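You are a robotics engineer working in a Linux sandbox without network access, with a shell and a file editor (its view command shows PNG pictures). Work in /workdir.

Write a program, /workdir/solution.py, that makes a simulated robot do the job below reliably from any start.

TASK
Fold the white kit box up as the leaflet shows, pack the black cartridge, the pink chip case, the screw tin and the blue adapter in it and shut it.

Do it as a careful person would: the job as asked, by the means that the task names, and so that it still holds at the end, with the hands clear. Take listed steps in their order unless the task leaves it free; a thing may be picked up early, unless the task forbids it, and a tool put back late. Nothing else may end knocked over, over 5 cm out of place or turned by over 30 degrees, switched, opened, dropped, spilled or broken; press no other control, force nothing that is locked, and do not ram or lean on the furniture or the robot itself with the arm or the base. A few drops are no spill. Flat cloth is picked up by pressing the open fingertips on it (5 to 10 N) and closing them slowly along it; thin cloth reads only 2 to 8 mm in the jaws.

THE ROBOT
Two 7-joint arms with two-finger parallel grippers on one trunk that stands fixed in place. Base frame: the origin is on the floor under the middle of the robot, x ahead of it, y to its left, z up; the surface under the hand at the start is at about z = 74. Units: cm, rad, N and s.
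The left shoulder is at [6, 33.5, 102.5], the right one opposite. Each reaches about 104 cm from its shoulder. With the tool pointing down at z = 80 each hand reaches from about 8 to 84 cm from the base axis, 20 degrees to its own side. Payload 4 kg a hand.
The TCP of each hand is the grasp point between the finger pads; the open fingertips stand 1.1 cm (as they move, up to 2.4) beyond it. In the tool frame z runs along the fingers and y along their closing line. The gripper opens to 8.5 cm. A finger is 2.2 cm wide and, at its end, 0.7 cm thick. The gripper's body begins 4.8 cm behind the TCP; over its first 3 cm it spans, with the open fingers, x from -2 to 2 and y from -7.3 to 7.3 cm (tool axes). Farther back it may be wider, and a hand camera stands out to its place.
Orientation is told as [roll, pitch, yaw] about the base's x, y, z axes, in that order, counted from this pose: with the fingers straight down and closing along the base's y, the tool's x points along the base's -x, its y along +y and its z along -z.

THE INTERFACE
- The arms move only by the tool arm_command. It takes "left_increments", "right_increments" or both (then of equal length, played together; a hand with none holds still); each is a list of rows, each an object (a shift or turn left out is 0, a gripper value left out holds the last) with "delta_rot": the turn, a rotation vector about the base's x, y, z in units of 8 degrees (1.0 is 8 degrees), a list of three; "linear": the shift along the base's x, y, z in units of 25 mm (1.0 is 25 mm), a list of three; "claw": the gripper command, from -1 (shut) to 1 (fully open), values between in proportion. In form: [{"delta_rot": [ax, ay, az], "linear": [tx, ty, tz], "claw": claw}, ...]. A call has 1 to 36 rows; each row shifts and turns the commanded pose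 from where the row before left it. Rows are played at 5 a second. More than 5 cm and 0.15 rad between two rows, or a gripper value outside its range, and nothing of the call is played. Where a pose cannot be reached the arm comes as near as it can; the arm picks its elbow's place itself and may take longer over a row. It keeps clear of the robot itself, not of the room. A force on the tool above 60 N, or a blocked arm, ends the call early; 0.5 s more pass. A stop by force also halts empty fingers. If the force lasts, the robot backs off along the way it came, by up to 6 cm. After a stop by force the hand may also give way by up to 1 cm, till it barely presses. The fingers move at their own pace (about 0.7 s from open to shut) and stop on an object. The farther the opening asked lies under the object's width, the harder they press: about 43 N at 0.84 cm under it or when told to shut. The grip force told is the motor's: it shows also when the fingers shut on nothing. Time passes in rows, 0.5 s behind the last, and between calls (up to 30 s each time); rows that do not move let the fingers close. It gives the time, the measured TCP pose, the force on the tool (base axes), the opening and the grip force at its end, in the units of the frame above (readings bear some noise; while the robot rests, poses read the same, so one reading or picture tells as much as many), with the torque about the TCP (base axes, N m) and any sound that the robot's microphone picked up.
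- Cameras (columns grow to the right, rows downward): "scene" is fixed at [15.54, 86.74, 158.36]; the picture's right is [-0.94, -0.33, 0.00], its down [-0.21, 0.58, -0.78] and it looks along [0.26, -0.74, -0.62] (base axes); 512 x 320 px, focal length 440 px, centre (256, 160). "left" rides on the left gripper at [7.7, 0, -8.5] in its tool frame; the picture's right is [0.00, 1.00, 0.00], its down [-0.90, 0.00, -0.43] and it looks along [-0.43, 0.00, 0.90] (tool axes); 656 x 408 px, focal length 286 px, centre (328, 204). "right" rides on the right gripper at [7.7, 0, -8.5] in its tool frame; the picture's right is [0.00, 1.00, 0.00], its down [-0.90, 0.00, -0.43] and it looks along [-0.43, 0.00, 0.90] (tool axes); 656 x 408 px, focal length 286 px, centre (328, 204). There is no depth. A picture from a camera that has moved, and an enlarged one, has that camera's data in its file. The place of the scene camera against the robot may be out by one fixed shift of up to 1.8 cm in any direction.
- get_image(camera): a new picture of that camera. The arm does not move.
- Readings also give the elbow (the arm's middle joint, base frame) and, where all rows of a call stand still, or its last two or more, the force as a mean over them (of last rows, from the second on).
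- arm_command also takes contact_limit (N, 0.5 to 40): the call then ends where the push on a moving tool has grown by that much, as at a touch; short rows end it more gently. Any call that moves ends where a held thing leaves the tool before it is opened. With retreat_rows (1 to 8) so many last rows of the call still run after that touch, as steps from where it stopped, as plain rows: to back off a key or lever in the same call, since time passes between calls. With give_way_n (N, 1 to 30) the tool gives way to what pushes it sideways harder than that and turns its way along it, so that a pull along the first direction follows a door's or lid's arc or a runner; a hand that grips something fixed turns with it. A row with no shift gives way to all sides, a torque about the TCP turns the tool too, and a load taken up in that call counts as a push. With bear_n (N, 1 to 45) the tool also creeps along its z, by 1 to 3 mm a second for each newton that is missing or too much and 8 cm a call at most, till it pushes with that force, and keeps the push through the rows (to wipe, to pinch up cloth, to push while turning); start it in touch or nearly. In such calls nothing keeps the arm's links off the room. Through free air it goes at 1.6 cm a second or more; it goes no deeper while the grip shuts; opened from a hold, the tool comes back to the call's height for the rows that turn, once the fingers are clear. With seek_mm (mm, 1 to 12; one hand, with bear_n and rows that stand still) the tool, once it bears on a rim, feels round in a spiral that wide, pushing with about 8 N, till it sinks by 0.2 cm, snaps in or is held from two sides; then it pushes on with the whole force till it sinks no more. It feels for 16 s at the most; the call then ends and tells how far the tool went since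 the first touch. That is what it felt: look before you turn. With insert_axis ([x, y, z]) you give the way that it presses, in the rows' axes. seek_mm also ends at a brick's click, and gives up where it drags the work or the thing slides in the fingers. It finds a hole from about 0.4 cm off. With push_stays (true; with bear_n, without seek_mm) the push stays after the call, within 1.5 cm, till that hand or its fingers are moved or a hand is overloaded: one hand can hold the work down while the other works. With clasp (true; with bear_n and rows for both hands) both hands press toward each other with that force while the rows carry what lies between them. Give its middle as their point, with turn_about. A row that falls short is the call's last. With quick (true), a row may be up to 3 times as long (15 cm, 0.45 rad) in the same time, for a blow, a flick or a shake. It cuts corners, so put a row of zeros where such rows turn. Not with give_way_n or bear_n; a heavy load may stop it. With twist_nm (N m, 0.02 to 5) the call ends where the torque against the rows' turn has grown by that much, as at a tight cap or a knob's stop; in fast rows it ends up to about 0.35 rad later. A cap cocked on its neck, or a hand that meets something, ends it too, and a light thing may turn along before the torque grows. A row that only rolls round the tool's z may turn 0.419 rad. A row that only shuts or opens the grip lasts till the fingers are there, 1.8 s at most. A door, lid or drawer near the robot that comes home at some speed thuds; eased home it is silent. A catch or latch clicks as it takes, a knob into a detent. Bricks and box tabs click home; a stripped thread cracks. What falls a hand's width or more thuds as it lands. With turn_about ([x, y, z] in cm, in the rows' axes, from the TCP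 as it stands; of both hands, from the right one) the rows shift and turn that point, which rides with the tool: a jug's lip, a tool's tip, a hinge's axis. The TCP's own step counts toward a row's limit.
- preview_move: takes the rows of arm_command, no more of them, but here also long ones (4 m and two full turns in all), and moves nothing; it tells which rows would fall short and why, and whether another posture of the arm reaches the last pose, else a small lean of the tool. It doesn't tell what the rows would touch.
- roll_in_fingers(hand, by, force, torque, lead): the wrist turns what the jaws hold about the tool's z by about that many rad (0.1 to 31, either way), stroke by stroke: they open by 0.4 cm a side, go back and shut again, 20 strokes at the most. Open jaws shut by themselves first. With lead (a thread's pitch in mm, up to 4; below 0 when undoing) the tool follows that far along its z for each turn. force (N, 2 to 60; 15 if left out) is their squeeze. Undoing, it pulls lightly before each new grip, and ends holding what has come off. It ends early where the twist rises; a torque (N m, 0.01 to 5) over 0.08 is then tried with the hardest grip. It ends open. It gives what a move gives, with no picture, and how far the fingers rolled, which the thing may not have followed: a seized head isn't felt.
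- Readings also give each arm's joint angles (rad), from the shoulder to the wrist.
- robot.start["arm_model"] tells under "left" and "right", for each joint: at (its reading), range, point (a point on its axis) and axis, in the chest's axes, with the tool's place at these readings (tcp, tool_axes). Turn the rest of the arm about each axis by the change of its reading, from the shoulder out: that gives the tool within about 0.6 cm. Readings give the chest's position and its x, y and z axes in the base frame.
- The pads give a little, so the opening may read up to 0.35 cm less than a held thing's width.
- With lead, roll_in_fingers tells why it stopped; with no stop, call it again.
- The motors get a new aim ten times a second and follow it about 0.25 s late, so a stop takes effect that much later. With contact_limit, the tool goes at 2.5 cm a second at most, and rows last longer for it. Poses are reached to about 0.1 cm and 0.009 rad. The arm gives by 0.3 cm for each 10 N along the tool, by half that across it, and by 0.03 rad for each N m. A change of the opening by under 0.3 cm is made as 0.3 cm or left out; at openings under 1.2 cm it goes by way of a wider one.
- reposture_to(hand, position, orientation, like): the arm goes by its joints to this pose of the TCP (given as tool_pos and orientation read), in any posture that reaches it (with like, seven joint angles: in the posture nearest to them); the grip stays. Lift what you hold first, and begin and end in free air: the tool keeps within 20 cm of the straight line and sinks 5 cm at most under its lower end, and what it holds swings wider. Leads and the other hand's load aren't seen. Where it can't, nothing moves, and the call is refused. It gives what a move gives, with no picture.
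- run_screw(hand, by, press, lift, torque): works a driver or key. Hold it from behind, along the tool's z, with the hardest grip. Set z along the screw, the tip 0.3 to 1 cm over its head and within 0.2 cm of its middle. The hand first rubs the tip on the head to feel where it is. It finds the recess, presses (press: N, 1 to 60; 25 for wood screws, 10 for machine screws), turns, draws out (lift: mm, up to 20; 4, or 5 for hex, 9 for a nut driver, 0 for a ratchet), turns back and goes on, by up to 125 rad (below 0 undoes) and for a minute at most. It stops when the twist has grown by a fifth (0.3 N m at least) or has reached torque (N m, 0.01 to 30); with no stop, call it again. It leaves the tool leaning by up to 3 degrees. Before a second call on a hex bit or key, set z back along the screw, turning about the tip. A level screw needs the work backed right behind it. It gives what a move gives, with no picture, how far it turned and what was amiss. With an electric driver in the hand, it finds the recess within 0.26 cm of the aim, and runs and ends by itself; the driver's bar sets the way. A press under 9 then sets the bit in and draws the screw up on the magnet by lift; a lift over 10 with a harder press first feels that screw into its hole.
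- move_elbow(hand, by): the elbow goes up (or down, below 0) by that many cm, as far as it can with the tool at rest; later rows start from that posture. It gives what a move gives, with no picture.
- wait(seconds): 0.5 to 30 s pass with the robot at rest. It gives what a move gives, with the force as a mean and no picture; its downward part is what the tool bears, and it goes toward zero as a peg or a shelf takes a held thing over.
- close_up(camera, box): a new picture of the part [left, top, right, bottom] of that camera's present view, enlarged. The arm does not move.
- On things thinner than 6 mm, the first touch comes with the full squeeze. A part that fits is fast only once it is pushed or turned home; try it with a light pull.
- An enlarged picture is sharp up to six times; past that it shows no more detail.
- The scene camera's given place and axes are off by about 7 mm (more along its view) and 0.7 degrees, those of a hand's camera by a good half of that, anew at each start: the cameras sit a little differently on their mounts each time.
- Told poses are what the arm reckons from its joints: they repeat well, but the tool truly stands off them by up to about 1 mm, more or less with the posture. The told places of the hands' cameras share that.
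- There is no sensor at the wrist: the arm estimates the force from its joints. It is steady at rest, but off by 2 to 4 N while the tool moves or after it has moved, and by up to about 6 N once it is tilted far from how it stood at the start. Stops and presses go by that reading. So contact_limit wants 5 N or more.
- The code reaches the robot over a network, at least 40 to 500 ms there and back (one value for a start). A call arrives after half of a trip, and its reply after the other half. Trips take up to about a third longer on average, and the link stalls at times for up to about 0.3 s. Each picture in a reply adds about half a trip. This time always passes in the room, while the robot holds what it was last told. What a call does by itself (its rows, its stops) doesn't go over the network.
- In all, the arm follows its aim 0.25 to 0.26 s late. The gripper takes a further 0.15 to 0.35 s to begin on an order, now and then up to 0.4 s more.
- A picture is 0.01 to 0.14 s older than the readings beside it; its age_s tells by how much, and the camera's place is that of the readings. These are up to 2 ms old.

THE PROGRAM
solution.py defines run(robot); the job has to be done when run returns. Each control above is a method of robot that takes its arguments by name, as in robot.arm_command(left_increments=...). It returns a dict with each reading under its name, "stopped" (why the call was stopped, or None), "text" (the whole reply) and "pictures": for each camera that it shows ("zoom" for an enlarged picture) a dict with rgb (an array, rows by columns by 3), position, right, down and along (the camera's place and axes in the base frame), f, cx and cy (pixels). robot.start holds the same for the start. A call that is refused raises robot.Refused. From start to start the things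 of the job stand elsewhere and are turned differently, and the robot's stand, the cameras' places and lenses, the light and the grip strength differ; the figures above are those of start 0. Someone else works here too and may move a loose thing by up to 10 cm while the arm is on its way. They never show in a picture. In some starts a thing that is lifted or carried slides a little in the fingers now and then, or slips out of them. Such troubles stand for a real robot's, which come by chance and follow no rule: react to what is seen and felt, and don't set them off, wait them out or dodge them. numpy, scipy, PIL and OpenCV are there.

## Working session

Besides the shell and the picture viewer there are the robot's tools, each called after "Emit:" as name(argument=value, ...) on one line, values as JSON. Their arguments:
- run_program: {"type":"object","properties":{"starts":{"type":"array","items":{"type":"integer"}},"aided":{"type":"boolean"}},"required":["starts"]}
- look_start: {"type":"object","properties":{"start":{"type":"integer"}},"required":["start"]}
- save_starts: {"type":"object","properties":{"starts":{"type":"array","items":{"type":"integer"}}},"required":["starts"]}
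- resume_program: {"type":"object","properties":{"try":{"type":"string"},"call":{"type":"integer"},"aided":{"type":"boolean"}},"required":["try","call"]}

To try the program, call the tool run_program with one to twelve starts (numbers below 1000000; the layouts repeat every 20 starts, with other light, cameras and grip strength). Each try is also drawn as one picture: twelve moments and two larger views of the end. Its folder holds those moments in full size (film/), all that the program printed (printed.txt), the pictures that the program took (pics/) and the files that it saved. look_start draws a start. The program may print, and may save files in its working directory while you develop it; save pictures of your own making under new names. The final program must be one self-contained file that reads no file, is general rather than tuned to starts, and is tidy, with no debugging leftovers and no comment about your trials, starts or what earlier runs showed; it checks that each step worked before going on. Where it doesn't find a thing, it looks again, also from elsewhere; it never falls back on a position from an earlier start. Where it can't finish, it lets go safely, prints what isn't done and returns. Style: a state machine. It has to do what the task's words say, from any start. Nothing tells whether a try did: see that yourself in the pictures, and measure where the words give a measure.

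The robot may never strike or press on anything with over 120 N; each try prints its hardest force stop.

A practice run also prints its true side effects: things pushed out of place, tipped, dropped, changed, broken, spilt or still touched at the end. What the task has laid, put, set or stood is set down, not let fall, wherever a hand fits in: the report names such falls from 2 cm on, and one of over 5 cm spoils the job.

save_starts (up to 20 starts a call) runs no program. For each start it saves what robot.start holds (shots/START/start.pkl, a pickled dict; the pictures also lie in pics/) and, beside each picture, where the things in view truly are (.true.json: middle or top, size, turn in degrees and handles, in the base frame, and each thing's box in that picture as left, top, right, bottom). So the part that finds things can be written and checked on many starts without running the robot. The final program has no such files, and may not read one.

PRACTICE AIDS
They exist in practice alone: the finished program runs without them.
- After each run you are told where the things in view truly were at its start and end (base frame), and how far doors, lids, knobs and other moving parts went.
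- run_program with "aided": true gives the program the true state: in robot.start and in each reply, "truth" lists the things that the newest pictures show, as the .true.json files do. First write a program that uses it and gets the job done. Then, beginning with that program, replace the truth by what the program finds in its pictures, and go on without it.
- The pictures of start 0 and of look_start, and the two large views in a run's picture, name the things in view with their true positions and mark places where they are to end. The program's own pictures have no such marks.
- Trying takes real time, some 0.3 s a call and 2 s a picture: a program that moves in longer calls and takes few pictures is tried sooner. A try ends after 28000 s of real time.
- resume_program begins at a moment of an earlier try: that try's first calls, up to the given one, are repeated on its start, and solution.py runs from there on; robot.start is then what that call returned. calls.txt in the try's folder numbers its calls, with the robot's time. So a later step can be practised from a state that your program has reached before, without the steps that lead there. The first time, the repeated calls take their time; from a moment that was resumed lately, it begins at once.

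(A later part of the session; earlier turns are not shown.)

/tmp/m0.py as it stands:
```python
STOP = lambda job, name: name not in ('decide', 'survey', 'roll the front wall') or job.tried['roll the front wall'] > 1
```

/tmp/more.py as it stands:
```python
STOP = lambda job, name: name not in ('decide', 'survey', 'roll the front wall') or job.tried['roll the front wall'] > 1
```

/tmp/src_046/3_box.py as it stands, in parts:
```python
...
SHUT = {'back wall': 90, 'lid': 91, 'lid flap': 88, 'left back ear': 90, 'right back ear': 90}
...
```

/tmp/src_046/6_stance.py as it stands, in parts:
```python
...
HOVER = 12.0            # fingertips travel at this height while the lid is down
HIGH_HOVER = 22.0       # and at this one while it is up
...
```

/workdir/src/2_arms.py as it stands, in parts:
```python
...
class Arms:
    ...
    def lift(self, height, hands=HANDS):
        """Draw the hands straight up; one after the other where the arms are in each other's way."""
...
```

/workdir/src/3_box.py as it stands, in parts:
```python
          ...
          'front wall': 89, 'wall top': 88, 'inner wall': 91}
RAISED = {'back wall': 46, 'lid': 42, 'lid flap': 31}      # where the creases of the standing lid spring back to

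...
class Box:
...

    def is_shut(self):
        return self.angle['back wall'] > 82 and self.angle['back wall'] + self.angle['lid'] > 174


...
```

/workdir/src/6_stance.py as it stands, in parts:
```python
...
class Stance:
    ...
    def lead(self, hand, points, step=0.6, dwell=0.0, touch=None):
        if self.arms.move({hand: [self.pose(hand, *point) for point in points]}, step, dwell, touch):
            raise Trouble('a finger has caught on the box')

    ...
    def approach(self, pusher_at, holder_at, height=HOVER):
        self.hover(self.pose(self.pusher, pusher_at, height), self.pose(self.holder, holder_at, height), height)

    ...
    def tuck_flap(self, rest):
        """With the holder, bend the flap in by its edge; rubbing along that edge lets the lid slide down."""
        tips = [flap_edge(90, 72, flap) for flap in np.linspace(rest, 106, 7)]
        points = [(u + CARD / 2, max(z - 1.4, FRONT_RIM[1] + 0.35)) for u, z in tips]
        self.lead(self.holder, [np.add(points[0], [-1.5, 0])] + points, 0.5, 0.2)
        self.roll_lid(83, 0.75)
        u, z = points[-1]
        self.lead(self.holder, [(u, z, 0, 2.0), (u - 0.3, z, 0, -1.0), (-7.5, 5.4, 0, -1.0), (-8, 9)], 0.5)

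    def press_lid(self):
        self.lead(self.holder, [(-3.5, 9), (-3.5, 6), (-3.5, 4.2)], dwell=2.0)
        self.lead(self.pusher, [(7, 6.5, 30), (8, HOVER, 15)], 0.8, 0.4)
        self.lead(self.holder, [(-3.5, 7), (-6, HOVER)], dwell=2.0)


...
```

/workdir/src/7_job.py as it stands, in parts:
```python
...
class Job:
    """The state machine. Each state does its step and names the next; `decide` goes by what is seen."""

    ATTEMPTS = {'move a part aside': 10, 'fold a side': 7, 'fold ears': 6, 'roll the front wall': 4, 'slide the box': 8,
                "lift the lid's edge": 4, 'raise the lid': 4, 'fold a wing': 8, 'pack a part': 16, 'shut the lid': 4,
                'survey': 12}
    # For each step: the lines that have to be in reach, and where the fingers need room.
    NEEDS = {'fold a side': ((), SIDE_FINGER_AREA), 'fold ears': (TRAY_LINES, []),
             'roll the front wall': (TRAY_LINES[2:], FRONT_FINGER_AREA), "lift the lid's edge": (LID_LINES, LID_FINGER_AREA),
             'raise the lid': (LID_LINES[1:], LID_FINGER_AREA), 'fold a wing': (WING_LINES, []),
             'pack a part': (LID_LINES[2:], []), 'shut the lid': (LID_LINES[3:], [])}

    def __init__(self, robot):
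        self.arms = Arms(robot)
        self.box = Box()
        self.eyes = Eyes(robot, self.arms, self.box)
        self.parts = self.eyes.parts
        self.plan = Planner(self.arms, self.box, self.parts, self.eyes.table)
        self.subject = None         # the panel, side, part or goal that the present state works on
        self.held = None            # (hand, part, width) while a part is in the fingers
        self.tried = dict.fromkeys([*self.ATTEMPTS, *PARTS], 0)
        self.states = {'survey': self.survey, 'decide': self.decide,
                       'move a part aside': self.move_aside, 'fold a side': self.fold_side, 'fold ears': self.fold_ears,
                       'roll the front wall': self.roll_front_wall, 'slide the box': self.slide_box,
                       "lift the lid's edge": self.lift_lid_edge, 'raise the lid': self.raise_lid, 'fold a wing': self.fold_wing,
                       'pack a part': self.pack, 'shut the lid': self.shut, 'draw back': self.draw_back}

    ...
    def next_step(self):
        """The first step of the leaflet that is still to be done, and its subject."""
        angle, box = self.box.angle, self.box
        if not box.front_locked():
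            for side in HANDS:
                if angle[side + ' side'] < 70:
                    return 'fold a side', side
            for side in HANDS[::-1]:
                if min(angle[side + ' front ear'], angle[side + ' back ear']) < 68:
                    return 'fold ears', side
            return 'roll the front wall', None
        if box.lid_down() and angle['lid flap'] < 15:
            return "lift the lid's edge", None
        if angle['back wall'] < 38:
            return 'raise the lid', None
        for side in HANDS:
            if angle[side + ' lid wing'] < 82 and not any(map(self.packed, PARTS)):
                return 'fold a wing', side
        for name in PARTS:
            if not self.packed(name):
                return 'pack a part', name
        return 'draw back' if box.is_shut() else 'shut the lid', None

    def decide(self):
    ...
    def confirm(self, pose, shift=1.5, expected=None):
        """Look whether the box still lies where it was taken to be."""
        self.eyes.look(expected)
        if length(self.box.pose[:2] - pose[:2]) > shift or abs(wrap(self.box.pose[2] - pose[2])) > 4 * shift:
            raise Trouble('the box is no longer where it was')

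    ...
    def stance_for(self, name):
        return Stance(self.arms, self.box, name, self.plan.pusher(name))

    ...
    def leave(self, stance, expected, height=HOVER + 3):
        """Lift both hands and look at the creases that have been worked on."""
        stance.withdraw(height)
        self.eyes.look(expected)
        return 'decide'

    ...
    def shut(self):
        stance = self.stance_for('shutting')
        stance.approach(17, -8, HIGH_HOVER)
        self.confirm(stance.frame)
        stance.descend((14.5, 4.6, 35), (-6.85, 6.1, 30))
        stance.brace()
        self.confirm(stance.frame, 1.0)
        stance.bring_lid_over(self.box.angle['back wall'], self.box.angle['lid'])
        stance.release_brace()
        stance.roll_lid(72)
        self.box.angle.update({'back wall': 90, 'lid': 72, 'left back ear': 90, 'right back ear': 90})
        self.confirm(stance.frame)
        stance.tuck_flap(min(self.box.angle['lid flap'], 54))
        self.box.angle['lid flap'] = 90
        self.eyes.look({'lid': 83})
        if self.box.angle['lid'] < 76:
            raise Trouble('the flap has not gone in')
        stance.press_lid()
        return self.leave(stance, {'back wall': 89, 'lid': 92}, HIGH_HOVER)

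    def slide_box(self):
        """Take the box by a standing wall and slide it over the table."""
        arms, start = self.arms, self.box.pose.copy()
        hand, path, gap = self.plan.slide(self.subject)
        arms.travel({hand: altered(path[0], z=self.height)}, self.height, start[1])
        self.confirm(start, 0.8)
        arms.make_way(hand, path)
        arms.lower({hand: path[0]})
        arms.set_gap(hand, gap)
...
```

```bash
cd /workdir; python3 - <<'E'
import re
def sub(f,a,b):
    s=open(f).read(); assert s.count(a)==1,(f,a,s.count(a)); open(f,'w').write(s.replace(a,b))
sub('src/3_box.py',"""    def is_shut(self):
        return self.angle['back wall'] > 82 and self.angle['back wall'] + self.angle['lid'] > 174
""","""    def flap_tucked(self):
        return self.angle['back wall'] + self.angle['lid'] > 168

    def is_shut(self):
        return self.angle['back wall'] + self.angle['lid'] > 179
""")
sub('src/6_stance.py',"(-7.5, 5.4, 0, -1.0), (-8, 9)], 0.5)","(-7.5, 5.4, 0, -1.0), (-8, 9, 10)], 0.5)")
sub('src/6_stance.py',"""        self.lead(self.holder, [(-3.5, 9), (-3.5, 6), (-3.5, 4.2)], dwell=2.0)
        self.lead(self.pusher, [(7, 6.5, 30), (8, HOVER, 15)], 0.8, 0.4)
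        self.lead(self.holder, [(-3.5, 7), (-6, HOVER)], dwell=2.0)
""",'''        """Press the lid home with the holder, which then is the last to let go of it."""
        self.lead(self.holder, [(-3.5, 9, 10), (-3.5, 6, 10), (-3.5, 4.5, 10)], dwell=2.0)
        self.arms.lift(HOVER, [self.pusher])
        self.lead(self.holder, [(-3.5, 7, 10), (-6, HOVER, 10)], dwell=2.0)
''')
sub('src/7_job.py',"""'shut the lid': 4,
                'survey': 12}""","""'shut the lid': 4,
                'press the lid': 3, 'survey': 12}""")
sub('src/7_job.py',"""'pack a part': self.pack, 'shut the lid': self.shut, 'draw back': self.draw_back}""",
"""'pack a part': self.pack, 'shut the lid': self.shut, 'press the lid': self.press_lid,
                       'draw back': self.draw_back}""")
sub('src/7_job.py',"""        return 'draw back' if box.is_shut() else 'shut the lid', None
""","""        if not box.flap_tucked():
            return 'shut the lid', None
        return 'draw back' if box.is_shut() else 'press the lid', None
""")
sub('src/7_job.py',"""        stance.press_lid()
        return self.leave(stance, {'back wall': 89, 'lid': 92}, HIGH_HOVER)
""",'''        stance.press_lid()
        return self.leave(stance, SHUT, HIGH_HOVER)

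    def press_lid(self):
        """Press home a lid whose flap is in, but which still stands proud."""
        stance = self.stance_for('shutting')
        stance.approach(17, -3.5, HIGH_HOVER)
        self.confirm(stance.frame, 1.0)
        stance.press_lid()
        return self.leave(stance, SHUT, HIGH_HOVER)
''')
sub('src/3_box.py',"RAISED = {","SHUT = {'back wall': 89, 'lid': 92}\nRAISED = {")
E
grep -n "is_shut" src/*.py; echo > /tmp/m0.py; python3 v/resm.py /tmp/m0.py x 079_start69:385 079_start69:352
```

```text
src/3_box.py:105:    def is_shut(self):
src/7_job.py:82:        return 'draw back' if box.is_shut() else 'press the lid', None
src/7_job.py:345:              f"not packed: {', '.join(missing) or 'nothing'}; the lid is {'' if self.box.is_shut() else 'not '}shut.")Traceback (most recent call last):
  File "/workdir/v/resm.py", line 9, in <module>
    e=[e for e in L if e['what'].startswith('eyes.') and e['call']>=call][0]
      ~~~~~~~~~~~~~~~~~~~~~~~~~~~~~~~~~~~~~~~~~~~~~~~~~~~~~~~~~~~~~~~~~~~^^^
IndexError: list index out of range
```

```bash
cd /workdir; cat src/4_eyes.py
```

```text
# -------------------------------------------------------------------------------------- seeing

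WOOD = (0.26, -0.40)    # usual log(red / green) and log(blue / green) of the table top
WORKPLACE = (57, 0), (45, 58)   # middle and half size of the part of the table that is searched
MARK_SPACING = 0.9      # of the marks along the box's edges
COLOURS = ('wood', 'pale', 'pink', 'maybe pink', 'red', 'blue')
TIN_RIM = 2.1 * heading(np.arange(0, 360, 10.0))
# The other parts' tops: half its length and width, its colour, and the same for its label.
TOPS = {'black cartridge': ((2.9, 2.3), None, (1.75, 1.95), 'red'),
        'pink chip case': ((2.8, 1.9), 'maybe pink', (1.15, 1.57), 'pale'),
        'blue adapter': ((2.1, 1.68), 'blue', (1.12, 1.37), 'pale')}


def ramp(value, zero, one):
    return np.clip((value - zero) / (one - zero), 0, 1)


def blurred(image, sigma):
    return cv2.GaussianBlur(image, (0, 0), sigma)


def unit(vector):
    return vector / np.maximum(length(vector), 1e-9)[..., None]


def turned_left(vector):
    return np.stack([-vector[..., 1], vector[..., 0]], -1)


def doubled(direction):
    """A unit vector at twice its angle, which is the same for a line's two directions."""
    x, y = direction[..., 0], direction[..., 1]
    return np.stack([x * x - y * y, 2 * x * y], -1)


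def sample(image, pixels):
    """The image's values at these (column, row) places; zero outside."""
    flat = pixels.reshape(-1, 2).astype(np.float32)
    grid = np.concatenate([flat, np.zeros((1000 - len(flat) % 1000, 2), np.float32)]).reshape(-1, 1000, 2)
    values = cv2.remap(image, grid, None, cv2.INTER_LINEAR)
    return values.reshape((-1,) + image.shape[2:])[:len(flat)].reshape(pixels.shape[:-1] + image.shape[2:])


def colour_slopes(shades):
    """How the colours change along the columns and along the rows."""
    return [cv2.Sobel(shades, cv2.CV_32F, *order, scale=1 / 8) for order in ((1, 0), (0, 1))]


def edge_energy(shades):
    """For each pixel the doubled direction across its edge, times the edge's energy, and that energy."""
    x, y = colour_slopes(shades)
    return np.dstack([(x * x - y * y).sum(2), (2 * x * y).sum(2), (x * x + y * y).sum(2)])


def edge_field(energy, sigma, faint=0.018):
    """The doubled direction across the strongest edge within about `sigma` pixels; near zero without one."""
    near = blurred(energy, sigma)
    return near[..., :2] / (near[..., 2:] + faint ** 2 * (0.35 + 0.65 / sigma))


def thin_edges(energy):
    """The doubled direction across the sharp edges, on lines one pixel wide; less for faint edges."""
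    across = np.sqrt(length(energy[..., :2]))
    slopes = 2000 * across[..., None] * heading(bearing(energy) / 2)
    lines = cv2.Canny(*np.moveaxis(slopes.astype(np.int16), 2, 0), 15, 25, L2gradient=True) > 0
    return unit(energy[..., :2]) * (lines * ramp(across - 0.8 * blurred(across, 2.5), 0.006, 0.02))[..., None]


def within(outline, points):
    """Whether points lie inside a convex outline."""
    corners = np.array(outline, float)
    normals = turned_left(np.roll(corners, -1, 0) - corners)
    sides = points @ normals.T - np.sum(corners * normals, 1)
    return np.all(sides > 0, -1) | np.all(sides < 0, -1)


def edge_marks(outline, spacing):
    """Points spread over the sides of an outline, and each side's direction."""
    points, directions = [], []
    for start, end in zip(np.array(outline, float), np.roll(outline, -1, 0)):
        count = int(np.ceil(length(end - start) / spacing))
        points += [start + (end - start) * (k + 0.5) / count for k in range(count)]
        directions += [unit(end - start)] * count
    return np.array(points), np.array(directions)


def make_box_marks():
    """Points on both faces of all cut edges and creases: panel, place and direction in the blank, whether on a crease."""
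    marks = []
    for index, (name, (parent, _, _, outline)) in enumerate(PANELS.items()):
        for point, direction in zip(*edge_marks(outline, MARK_SPACING)):
            inward = turned_left(direction) * (1 if within(outline, point + 0.01 * turned_left(direction)) else -1)
            beyond = [other for other, panel in PANELS.items() if within(panel[3], point - 0.03 * inward)]
            if beyond in ([], [parent]):
                marks += [(index, [*(point + face * inward * len(beyond)), face], [*direction, 0], bool(beyond))
                          for face in (CARD / 2, -CARD / 2)]
    return [np.array(column) for column in zip(*marks)]


MARK_PANEL, MARK_PLACE, MARK_DIRECTION, MARK_ON_CREASE = make_box_marks()


def box_marks(pose, angle):
    """Where the marks on the box's edges are in the base frame, and their directions."""
    turns, shifts = (np.array(column)[MARK_PANEL] for column in zip(*panel_frames(angle).values()))
    return (placed(pose, np.einsum('nij,nj->ni', turns, MARK_PLACE) + shifts),
            placed(np.multiply(pose, [0, 0, 1]), np.einsum('nij,nj->ni', turns, MARK_DIRECTION)))


def box_solids(box):
    """The corners of those panels that stand up."""
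    corners = [placed(box.pose, np.array(PANELS[name][3]) @ turn[:, :2].T + shift) for name, (turn, shift) in panel_frames(box.angle).items()]
    return [panel for panel in corners if panel[:, 2].max() > 2]


def hidden_by_box(box, eye, points):
    """Whether a panel lies between these points and the eye."""
    points, eye = np.c_[local(box.pose, points), points[:, 2]], np.r_[local(box.pose, eye), eye[2]]
    hidden = np.zeros(len(points), bool)
    for name, (turn, shift) in panel_frames(box.angle).items():
        start, ray = (points - shift) @ turn, (eye - points) @ turn
        share = (np.array([[0.1], [-0.1]]) - start[:, 2]) / (ray[:, 2] + 1e-9)
        hidden |= np.any((share > 0) & (share < 1) & within(PANELS[name][3], start[:, :2] + share[..., None] * ray[:, :2]), 0)
    return hidden


def part_marks(name, pose, floor=0.0):
    """Points round a part's top and round its label in the base frame, and their directions."""
    corners = np.array([(1, 1), (-1, 1), (-1, -1), (1, -1)])
    outlines = [TIN_RIM] if name == ROUND_PART else [half * corners for half in TOPS[name][::2]]
    points, directions = (np.concatenate(column) for column in zip(*[edge_marks(outline, 0.45) for outline in outlines]))
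    return (placed(pose, np.c_[points, np.full(len(points), floor + PARTS[name][0][2])]),
            placed(np.multiply(pose, [0, 0, 1]), np.c_[directions, np.zeros(len(points))]))


def hand_solids(arms, hand, own):
    """Corner points of convex solids that together cover a hand, as its `own` camera or the other one sees it."""
    half, tip = arms.gap(hand) / 2, tip_beyond_tcp(arms.gap(hand))
    point, axes = arms.tcp(hand)
    solids = [[(x * wide, side * y, z) for x in (-1, 1) for wide, y, z in section] for side in (-1, 1) for section in (
        [(1.5, half - 0.35, tip + 0.35), (1.5, half + 1.1, tip + 0.35), (1.5, half - 0.35, tip - 4.2), (1.2, half + 1.7, tip - 0.6),
         (1.2, half + 1.7, tip - 4.2)],
        [(1.5, half - 0.2, tip - 3.9), (1.5, half + 3.1, tip - 4.2), (2.2, 0.3, -7.5), (1.6, 6.8, -7.0)])]
    if not own:
        solids += [[(x, y, z) for x in (-5, 10.5) for y in (-4.8, 4.8) for z in (-7.5, -34)]]
    return [point + np.array(solid) @ axes.T for solid in solids]


class View:
    """A picture from a hand's camera, with what is read from it."""

    def __init__(self, hand, picture, mount, wood):
        self.hand, self.mount = hand, mount
        self.eye = np.array(picture['position']) - [0, 0, TABLE]
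        self.axes = np.array([picture['right'], picture['down'], picture['along']])
        self.focus, self.centre = picture['f'], np.array([picture['cx'], picture['cy']]) - 0.5
        red, green, blue = np.moveaxis(np.log(blurred(picture['rgb'].astype(np.float32), 0.7) + 8), 2, 0)
        self.tint = blurred(np.dstack([red - green, blue - green]), 0.7)
        light = (red + green + blue) / 3
        self.shades = np.dstack([np.log(np.exp(light) + 25), 1.2 * self.tint])
        self.energy = blurred(edge_energy(self.shades), 0.6)
        self.lines = thin_edges(self.energy)
        self.fields = {}
        self.clear = np.zeros(light.shape, np.float32)
        self.clear[4:-4, 4:-4] = 1
        self.light = light - np.percentile(light, 70)
        self.glare = ramp(np.exp(red) - 8, 244, 252)
        self.balance(wood)

    def balance(self, wood):
        """Sort the pixels by their colour, as compared with the table's. In glare a thing may be redder than it shows."""
        a, b = np.moveaxis(self.tint - np.float32(wood), 2, 0)
        redder = a + 0.3 * self.glare
        pinks = [ramp(b, 0.1, 0.18) * ramp(r + b, 0.18, 0.28) * ramp(r, -0.16, -0.08) * ramp(self.light, -1.2, -0.9)
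                 for r in (a, redder)]
        self.colours = dict(zip(COLOURS, (
            ramp(a, 0.15, 0.09) * ramp(redder, -0.15, -0.09) * ramp(np.abs(b), 0.19, 0.12) * ramp(self.light, -1.5, -1.2),
            ramp(b, 0.06, 0.14) * ramp(b, 0.58, 0.5) * ramp(a, 0, -0.06) * ramp(a, -0.46, -0.38) * ramp(self.light, -1.0, -0.7),
            *pinks, ramp(a, 0.14, 0.26) * ramp(a - b, -0.1, 0.05), ramp(b, 0.45, 0.55))))

    def in_camera(self, points):
        turn = Rotation.from_rotvec(np.radians(self.mount[3:])).as_matrix()
        return ((points - self.eye) @ self.axes.T - self.mount[:3]) @ turn

    def project(self, points):
        seen = self.in_camera(points)
        return self.centre + self.focus * seen[..., :2] / np.maximum(seen[..., 2:], 0.05)

    def clear_of(self, solids):
        """The part of the picture that these solids leave free."""
        clear = self.clear.copy()
        for corners in solids:
            if self.in_camera(corners)[:, 2].min() > 0.5:
                cv2.fillConvexPoly(clear, cv2.convexHull(self.project(corners).astype(np.int32)), 0)
        return clear

    def shows(self, points):
        return (sample(self.clear, self.project(points)) > 0.99) & (self.in_camera(points)[..., 2] > 3)

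    def overlooks(self, place):
        """Whether this place on the table is seen from near by and well from above."""
        return length(place[:2] - self.eye[:2]) < min(1.3 * self.eye[2], 35)

    def normals(self, points, directions):
        return unit(turned_left(self.project(points + 0.05 * directions) - self.project(points)))

    def evidence(self, points, directions, sigma):
        """Near 1 where the picture has an edge of this direction within about `sigma` pixels, else near 0."""
        if sigma not in self.fields:
            self.fields[sigma] = blurred(self.lines * self.clear[..., None], sigma) * 2.5 * sigma
        field = sample(self.fields[sigma], self.project(points))
        agreement = np.sum(field * doubled(self.normals(points, directions)), -1)
        return np.clip(agreement, 0, 1)

    def shares(self, points, directions):
        """A weight for each mark such that a piece of an edge in the picture counts once, however many marks lie on it."""
        pixels = self.project(points).astype(np.float32)
        spans = self.project(points + MARK_SPACING * directions).astype(np.float32) - pixels
        size, along = length(spans), unit(spans)
        offsets = [axes @ pixels.T - np.sum(axes * pixels, 1)[:, None] for axes in (along, turned_left(along))]
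        overlap = ramp(np.abs(offsets[0]), size[:, None] + 0.1, 0) * ramp(np.abs(offsets[1]), 5, 1.5) * (along @ along.T) ** 4
        return length(np.cross(directions, unit(points - self.eye))) / np.maximum(overlap.sum(1), 1)

    def nearest_edges(self, points, directions, reach):
        """For each point the normal in the picture, the pixel of the best edge within `reach`, and how clear it is."""
        pixels, normals = self.project(points), self.normals(points, directions)
        steps = np.arange(-2 * reach - 1, 2 * reach + 1.1, 0.5)
        energy = sample(self.energy, pixels[:, None] + steps[:, None] * normals[:, None])
        across = np.sqrt(np.maximum(np.sum(energy[..., :2] * doubled(normals)[:, None], -1), 0))
        before, middle, after = across[:, :-2], across[:, 1:-1], across[:, 2:]
        merit = (middle >= np.maximum(before, after)) * middle / (middle + 0.03) * np.exp(-0.5 * (steps[1:-1] / reach) ** 2)
        best = np.arange(len(points)), merit.argmax(1)
        between = 0.25 * (after - before)[best] / np.maximum((2 * middle - before - after)[best], 1e-6)
        found = pixels + (steps[1:-1][best[1]] + np.clip(between, -0.25, 0.25))[:, None] * normals
        return normals, found, (merit[best] > 0) * ramp(middle[best], 0.008, 0.035)


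class Map:
    """What the views show at one height over a part of the table, as seen from above."""

    def __init__(self, views, middle, half_size, cell, height, solids=()):
        steps = [np.arange(-half, half, cell) + centre for centre, half in zip(middle, half_size)]
        self.cell, self.points = cell, np.stack(np.meshgrid(*steps, indexing='ij'), -1)
        points = np.dstack([self.points, np.full(self.points.shape[:2], height)])
        total, weight = np.zeros(points.shape[:2] + (len(COLOURS) + 3,), np.float32), np.zeros(points.shape[:2], np.float32)
        for view in views:
            pixels, ray = view.project(points), view.eye - points
            seen = (sample(view.clear_of(solids), pixels) > 0.99) & (view.in_camera(points)[..., 2] > 3)
            share = cv2.erode(seen.astype(np.float32), np.ones((5, 5))) * (ray[..., 2] / length(ray)) ** 3 / ray[..., 2]
            energy = edge_energy(blurred(sample(view.shades, pixels), 0.7))
            layers = [sample(view.colours[colour], pixels) for colour in COLOURS]
            total += share[..., None] * np.dstack(layers + [edge_field(energy, 1.3, 0.025)[..., ::-1] * [1, -1],
                                                            ramp(np.sqrt(blurred(energy[..., 2], 1.0)), 0.02, 0.06)])
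            weight += share
        self.layers = dict(zip(COLOURS + ('skew edge', 'straight edge', 'busy'),
                               np.moveaxis(total / np.maximum(weight, 1e-9)[..., None], 2, 0)))
        self.layers['seen'] = (weight > 0).astype(np.float32)

    def mean(self, layer, offsets, factors=1.0):
        """For each cell the mean of a layer over these offsets from it, as far as they are seen."""
        cells = np.round(offsets[:, :2] / self.cell).astype(int)
        size = np.abs(cells).max()

        def total(image, weights):
            kernel = np.zeros((2 * size + 1,) * 2, np.float32)
            np.add.at(kernel, tuple((cells + size).T), weights)
            return cv2.filter2D(image, -1, kernel, borderType=cv2.BORDER_CONSTANT)
        return total(self.layers[layer], factors) / np.maximum(total(self.layers['seen'], 1.0), 0.5 * len(cells))

    def mean_edge(self, offsets, directions):
        straight, skew = doubled(turned_left(directions[:, :2])).T
        return self.mean('straight edge', offsets, straight) + self.mean('skew edge', offsets, skew)

    def best(self, score, turns):
        """The five poses (x, y, turn), well apart, at which `score(turn)` is highest, each with its score."""
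< truncated lines 276-340 >
...):
        found, count = self.tally(sigma)
        return found / max(count, 1)

    def fit(self, adopt, values, spread, reaches=(3, 2, 1.5, 1.2), trust=0.05):
        """Have `adopt` take over the values that put the marks on the edges; each may change by about its `spread`."""
        start, values = np.array(values, float), np.array(values, float)
        for reach in reaches:
            points, directions = self.marks()
            shown = [self.visible(view, points) for view in self.views]
            edges = [view.nearest_edges(points[chosen], directions[chosen], reach) for view, chosen in zip(self.views, shown)]

            def misses(trial):
                adopt(trial)
                moved = self.marks()[0]
                return np.concatenate([np.sum((view.project(moved[chosen]) - found) * normals, -1)
                                       for view, chosen, (normals, found, _) in zip(self.views, shown, edges)])
            miss, step = misses(values), np.zeros(len(values))
            slopes = np.transpose([misses(values + nudge) - miss for nudge in 0.01 * np.eye(len(values))]) / 0.01
            for _ in range(4):
                weight = trust * np.concatenate([edge[2] for edge in edges]) / (1 + (2 * (miss + slopes @ step) / reach) ** 2) ** 2
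                step = -np.linalg.solve((slopes.T * weight) @ slopes + np.diag(1 / np.square(spread)),
                                        slopes.T @ (weight * miss) + (values - start) / np.square(spread))
            values = values + step
            adopt(values)


class BoxMatch(Match):
    BY_CHANCE = 0.2     # the evidence from which on a mark speaks for a match
    CURLS = along_path([(0, 0), (44, 8), (44, 76), (88, 91)], 4)    # wall top and inner wall, as they spring back
    CHAINS = {('front wall', 'wall top', 'inner wall'): [(front, *curl) for front, curl in product(range(0, 91, 3), CURLS)],
              ('back wall', 'lid'): list(product(range(0, 91, 3), range(0, 95, 2)))}

    def __init__(self, views, pose, angle):
        super().__init__(views, Box(pose, angle))

    def visible(self, view, points):
        bent = np.abs([self.box.angle[name] for name in PANELS])[MARK_PANEL] > 25
        return super().visible(view, points, bent | ~MARK_ON_CREASE)

    def score(self, sigma=1.5):
        found, count = self.tally(sigma)
        return found - self.BY_CHANCE * count

    def search_pose(self, shift=1.5, turn=6.0, count=11, sigma=3):
        """Try shifts and turns up to these sizes about the middle of what is in view."""
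        points, directions = self.marks()
        shown = [np.flatnonzero(self.visible(view, points))[::3] for view in self.views]
        if sum(map(len, shown)):
            middle = np.r_[points[np.concatenate(shown), :2].mean(0), 0]
            shares = np.stack(np.meshgrid(*[np.linspace(-1, 1, count)] * 3), -1).reshape(count, -1, 1, 3)
            steps = shares * [shift, shift, turn]
            scores = [sum(view.evidence(placed(group + middle, points[chosen] - middle),
                                        placed(group * [0, 0, 1], directions[chosen]), sigma).sum(1)
                          for view, chosen in zip(self.views, shown)) for group in steps]
            step = steps.reshape(-1, 3)[np.argmax(scores * (1 - 0.05 * length(shares[:, :, 0])))]
            self.box.pose = placed(step + middle, self.box.pose - middle) + [0, 0, step[2]]

    def search_chain(self, chain):
        """Search creases that hang on one another together: first roughly, by the marks on their own panels."""
        own = np.isin(MARK_PANEL, [list(PANELS).index(name) for name in chain])
        angles = [{**self.box.angle, **dict(zip(chain, trial))} for trial in self.CHAINS[chain]]
        points, directions = np.moveaxis([np.array(box_marks(self.box.pose, angle))[:, own] for angle in angles], 1, 0)
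        rough = sum(np.sum((view.evidence(points, directions, 3) - self.BY_CHANCE) * view.shows(points), 1) for view in self.views)
        matches = [self] + [BoxMatch(self.views, self.box.pose, angles[index]) for index in np.argsort(-rough)[:40]]
        self.box = max(matches, key=lambda match: match.score(2) + 2 * (match is self)).box

    def search_creases(self, names):
        for chain in self.CHAINS:
            if set(chain) <= set(names):
                self.search_chain(chain)
        for name in names:
            angle, scores = self.box.angle, []
            trials = np.r_[angle[name], np.arange(-30 * ('ear' in name), 112, 1.5 if name in ('back wall', 'lid') else 3.5)]
            for angle[name] in trials:
                scores.append(self.score(2) - 2 * ramp(abs(angle[name] - trials[0]), 0, 30))
            angle[name] = trials[np.argmax(scores)]

    def refine(self, creases=()):
        def adopt(values):
            self.box.pose = values[:3]
            self.box.angle.update(zip(creases, values[3:]))
        self.fit(adopt, np.r_[self.box.pose, [self.box.angle[name] for name in creases]], [0.25, 0.25, 0.8] + [3] * len(creases))

    def calibrate(self, mounts):
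        """Adjust the pose together with the way the cameras sit on the hands."""
        def adopt(values):
            self.box.pose = values[:3]
            mounts['left'][:], mounts['right'][:] = values[3:].reshape(2, 6)
        self.fit(adopt, np.r_[self.box.pose, mounts['left'], mounts['right']], [1, 1, 3] + [0.3] * 12,
                 (6, 5, 4, 3, 2, 1.5, 1.2, 1), trust=0.3)


class PartMatch(Match):
    def __init__(self, views, box, name, pose, floor):
        super().__init__(views, box)
        self.name, self.pose, self.floor = name, pose, floor

    def marks(self):
        return part_marks(self.name, self.pose, self.floor)

    def refine(self):
        def adopt(values):
            self.pose = values
        self.fit(adopt, self.pose, [0.3, 0.3, 8], (5, 3, 2, 1.5), trust=0.3)


class Table:
    """Where the table ends, and where it is covered by things that are not the job's."""

    def __init__(self):
        self.front = self.map = self.covered = None
        self.things = np.zeros((0, 3))

    def note(self, views, box, parts):
        if self.front is None:
            self.front = placed(box.pose, box.points())[:, 0].min()
        self.map = Map(views, *WORKPLACE, 0.5, 0.0, box_solids(box))
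        points, layers = self.map.points, self.map.layers
        ours = area_distance(footprint(box), local(box.pose, points)) < 1
        for part in parts.values():
            ours |= length(points - part[:2]) < 5
        self.covered = (blurred(layers['wood'], 1.5) < 0.4) & (points[..., 0] > self.front) & ~ours
        inner = cv2.erode(self.covered.astype(np.uint8), np.ones((7, 7))) > 0
        standing = points[inner & (layers['busy'] > 0.4)][::2]
        self.things = np.c_[standing, np.full(len(standing), 5.0)]

    def taken(self, points):
        cells = np.round((points[..., :2] - self.map.points[0, 0]) / self.map.cell).astype(int)
        return self.covered[tuple(np.moveaxis(np.clip(cells, 0, np.subtract(self.covered.shape, 1)), -1, 0))]


class Eyes:
    """Keeps the box and the parts where the hands' cameras show them."""

    # x, y (toward the hand's own side), azimuth and lean of the poses from which the table is surveyed
    SURVEY = ((36, 20, 180, 0), (60, 16, 180, -5), (48, 22, 90, 0), (56, 20, 0, -10))
    ASIDE = (0, 12, -6)     # how much farther to the side these poses are from one survey to the next
    DOUBTFUL, LOST = 0.68, 0.4      # a match of less quality may be a wrong one, and is none

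    def __init__(self, robot, arms, box):
        self.robot, self.arms, self.box = robot, arms, box
        self.mounts = {hand: np.zeros(6) for hand in HANDS}
        self.wood = dict.fromkeys(HANDS, WOOD)
        self.parts, self.in_sight, self.table = {}, set(), Table()
        self.surveys = 0

    def views(self, hands=HANDS):
        views = []
        for hand in hands:
            view = View(hand, self.robot.get_image(camera=hand)['pictures'][hand], self.mounts[hand], self.wood[hand])
            view.clear = view.clear_of(hand_solids(self.arms, hand, True) + hand_solids(self.arms, OTHER[hand], False))
            views.append(view)
        return views

    def survey(self):
        """Look over the whole table; while a part is missing, once more from other places."""
        for _ in self.ASIDE:
            aside, views = self.ASIDE[self.surveys % len(self.ASIDE)], []
            self.surveys += 1
            for x, y, azimuth, lean in self.SURVEY:
                self.arms.travel({hand: (x, SIDE[hand] * (y + aside), 24, SIDE[hand] * azimuth, lean, 0) for hand in HANDS}, 24, 0)
                views += self.views()
            self.take_stock(views)
            if len(self.parts) == len(PARTS):
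                break

    def take_stock(self, views):
        if self.box.pose is None:
            self.find_blank(views)
        else:
            self.find_box(views)
        self.in_sight = set()
        for name in PARTS:
            self.follow_part(views, name, everywhere=True)
        self.table.note(views, self.box, self.parts)

    def learn_wood(self, views):
        """The table's colour as each camera shows it: the warmest of the colours that cover much of the pictures."""
        for hand in HANDS:
            own = [view for view in views if view.hand == hand]
            tints = np.concatenate([view.tint[(view.clear > 0) & (view.light > -0.6)][::20] for view in own])
            tints = tints[length(tints - WOOD) < 0.4]
            warmth = tints[:, 0] - tints[:, 1]
            self.wood[hand] = np.median(tints[warmth >= np.percentile(warmth, 60)], 0)
            for radius in (0.15, 0.12, 0.08):
                self.wood[hand] = np.median(tints[length(tints - self.wood[hand]) < radius], 0)
            for view in own:
                view.balance(self.wood[hand])

    def find_blank(self, views):
        self.learn_wood(views)
        match = BoxMatch(views, Map(views, *WORKPLACE, 0.6, CARD).find_blank()[0], self.box.angle)
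        match.search_pose()
        match.calibrate(self.mounts)
        self.adopt(match)

    def find_box(self, views):
        match = BoxMatch(views, self.box.pose, self.box.angle)
        match.search_pose(13, 45, 31, sigma=5)
        match.search_pose()
        match.refine()
        match.search_creases([name for name in CREASES if not (self.box.front_locked() and name in LOCKED)])
        match.refine(CREASES)
        self.adopt(match)

    def follow_box(self, views, expected, widely=False):
        """Take the best of three guesses: all is as expected, or nearly so, or the creases are nearly as they were."""
        box, creases = self.box, [name for name in CREASES if name in expected]
        guesses = [({**box.angle, **expected}, moved) for moved in (False, True)] + [(box.angle, True)] * bool(expected)
        matches = []
        for angle, moved in guesses:
            match = BoxMatch(views, box.pose, angle)
            if moved and widely:
                match.search_pose(4, 20, 19, sigma=4)
            if moved:
                match.search_pose()
            match.refine(creases)
            match.search_creases(creases * moved)
            match.refine(creases)
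            matches.append((match.score() - 3 * moved, match))
        best = max(matches, key=lambda pair: pair[0])[1]
        if expected and not widely and best.quality(3) < self.DOUBTFUL:
            self.follow_box(views, expected, widely=True)
        elif expected or best.tally()[1] > 25:
            self.adopt(best)

    def adopt(self, match):
        if match.quality(3) < self.LOST:
            raise Trouble('the box is not seen where it should be')
        self.move_box(match.box.pose)
        self.box.angle = {**match.box.angle, **(LOCKED if match.box.front_locked() else {})}

    def move_box(self, pose):
        """What lies in the box moves with it."""
        for name, part in self.parts.items():
            if self.box.holds(part):
                self.parts[name] = np.r_[placed(pose, local(self.box.pose, part)), part[2] + pose[2] - self.box.pose[2]]
        self.box.pose = pose

    def find_part(self, views, name, region, least, floor=0.0):
        """The pose of a part that matches with at `least` this merit in a region (middle, half size), or None."""
        scene = Map(views, *region, 0.2, floor + PARTS[name][0][2], box_solids(self.box))
        others = [self.parts[other][:2] for other in self.in_sight - {name}]
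        best = least, None
        for pose, score in scene.find_part(name):
            if score > 0.15 and all(length(pose[:2] - other) > 3 for other in others):
                match = PartMatch(views, self.box, name, pose, floor)
                match.refine()
                best = max(best, (np.sqrt(score) * match.quality(), match.pose), key=lambda pair: pair[0])
        return best[1]

    def follow_part(self, views, name, everywhere=False):
        """Look for a part at its last place and, if it is not there, round about."""
        last, pose = self.parts.get(name), None
        least = 0.42 if name == ROUND_PART else 0.3     # other round things are easily taken for the tin
        if last is not None:
            match = PartMatch(views, self.box, name, last, CARD * self.box.holds(last))
            near = [view for view in views if view.overlooks(last) and match.visible(view, match.marks()[0]).mean() > 0.7]
            if not near:
                return
            pose = self.find_part(near, name, (last[:2], (4, 4)), 0.75 * least, match.floor)
        if pose is None:
            pose = self.find_part(views, name, WORKPLACE if everywhere else (last[:2], (16, 16)), least)
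            if pose is not None and not everywhere and self.table.taken(pose[:2] + 3 * TIN_RIM).mean() > 0.6:
                return
        if pose is not None:
            self.parts[name] = pose
            self.in_sight.add(name)
        elif everywhere and last is not None and not self.box.holds(last):
            del self.parts[name]

    def look(self, expected=None):
        """Bring the box and the parts up to date; `expected` holds the angles of creases that have been worked on."""
        views = self.views()
        self.follow_box(views, expected or {})
        self.in_sight = set()
        for name in list(self.parts):
            self.follow_part(views, name)

    def hold_picture(self, hand, name):
        """The edges round the middle of a held part's label."""
        view, = self.views([hand])
        label = self.arms.tip(hand) + [0, 0, PARTS[name][0][2] - GRIP_HEIGHT]
        return cv2.getRectSubPix(np.sqrt(view.energy[..., 2]), (101, 101), tuple(view.project(label)))

    def has_slid(self, hand, name, before):
        likeness = cv2.matchTemplate(self.hold_picture(hand, name), before[26:-26, 26:-26], cv2.TM_CCOEFF_NORMED)
        return likeness.max() > likeness[18:-18, 18:-18].max() + 0.15
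```

```bash
cd /workdir; echo "FIRST='survey'" > /tmp/m0.py; python3 v/resm.py /tmp/m0.py x 079_start69:371
```

```text
079_start69 371
```

Emit:
resume_program(try="079_start69", call=371, aided=true)

```text
start 69: the program ran to its end; ended at 841 s after 27 calls; force stops 0; side effects: none; picture: runs/080_start69/film.png
truly, at the start (base frame, cm): white kit box middle [37.9, -13.0, 74.1], turned -102.0 degrees; black cartridge middle [34.7, 15.0, 74.9], turned -150.0 degrees; white kit box inside top [38.0, -13.1, 74.3], turned -102.0 degrees; pink chip case middle [55.5, 3.3, 75.0], turned -135.0 degrees; screw tin middle [51.9, -35.4, 75.0], turned -144.0 degrees; blue adapter middle [29.5, -32.4, 74.8], turned 1.0 degrees; joystick cover middle [44.5, -48.0, 76.3], turned -88.0 degrees; white kit box right lid wing middle [54.2, -26.7, 74.1], turned to 0.0 degrees (shut 90.0, open 0.0); white kit box right back ear middle [44.8, -25.6, 74.1], turned to 0.0 degrees (shut 90.0, open 0.0); white kit box lid middle [56.1, -17.0, 74.1], turned to 0.0 degrees (shut 90.0, open 0.0); white kit box lid flap middle [64.5, -18.9, 74.1], turned to 0.0 degrees (shut 90.0, open 0.0); white kit box right side middle [35.5, -23.6, 74.1], turned to 0.0 degrees (shut 90.0, open 0.0); white kit box back wall middle [47.2, -15.1, 74.1], turned to -0.0 degrees (shut 90.0, open 0.0); white kit box left back ear middle [49.5, -4.5, 74.1], turned to 0.0 degrees (shut 90.0, open 0.0); white kit box left lid wing middle [58.4, -7.5, 74.1], turned to 0.0 degrees (shut 90.0, open 0.0); white kit box left side middle [40.2, -2.4, 74.1], turned to 0.0 degrees (shut 90.0, open 0.0)
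truly, at the end (base frame, cm): white kit box inside top [38.4, -8.3, 74.3], turned -117.0 degrees; white kit box wall top middle [31.9, -5.0, 78.5], turned to 87.6 degrees (shut 90.0, open 0.0); white kit box lid middle [38.8, -8.6, 78.2], turned to 94.5 degrees (shut 90.0, open 0.0); white kit box lid flap middle [32.6, -5.4, 76.3], turned to 85.1 degrees (shut 90.0, open 0.0); white kit box inner wall middle [32.2, -5.2, 76.4], turned to 91.5 degrees (shut 90.0, open 0.0); white kit box front wall middle [31.6, -4.8, 76.3], turned to 89.3 degrees (shut 90.0, open 0.0); white kit box right lid wing middle [34.9, -15.7, 76.6], turned to 91.4 degrees (shut 90.0, open 0.0); white kit box left lid wing middle [42.4, -1.3, 76.6], turned to 92.9 degrees (shut 90.0, open 0.0); white kit box right side middle [34.2, -16.0, 76.3], turned to 89.4 degrees (shut 90.0, open 0.0); white kit box left side middle [42.2, -0.5, 76.3], turned to 89.4 degrees (shut 90.0, open 0.0); white kit box back wall middle [44.9, -11.7, 76.3], turned to 87.2 degrees (shut 90.0, open 0.0); leaflet middle [86.7, -17.6, 87.3], turned -94.0 degrees; joystick cover middle [44.5, -48.0, 76.3], turned -88.0 degrees; fire button middle [32.5, -44.5, 75.4], turned -90.0 degrees
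truly, parts that move: white kit box right lid wing turns from 90 (shut) to 0 (open) degrees: 0 at the start, 0 to 162 on the way, 91.4 at the end; white kit box right back ear turns from 90 (shut) to 0 (open) degrees: 0 at the start, -25.2 to 143.9 on the way, 89.2 at the end; white kit box lid turns from 90 (shut) to 0 (open) degrees: 0 at the start, 0 to 94.5 on the way, 94.5 at the end; white kit box lid flap turns from 90 (shut) to 0 (open) degrees: 0 at the start, 0 to 97.9 on the way, 85.1 at the end; white kit box right side turns from 90 (shut) to 0 (open) degrees: 0 at the start, 0 to 145.2 on the way, 89.4 at the end; white kit box back wall turns from 90 (shut) to 0 (open) degrees: -0 at the start, -0.1 to 90.6 on the way, 87.2 at the end; white kit box left back ear turns from 90 (shut) to 0 (open) degrees: 0 at the start, -31.4 to 146.2 on the way, 89.2 at the end; white kit box left lid wing turns from 90 (shut) to 0 (open) degrees: 0 at the start, -1 to 162.6 on the way, 92.9 at the end
The box is folded, packed and shut.
calls 27 clock 841.1
```

```bash
cd /workdir; V=0 ./build dev
```

```text
(no output)
```

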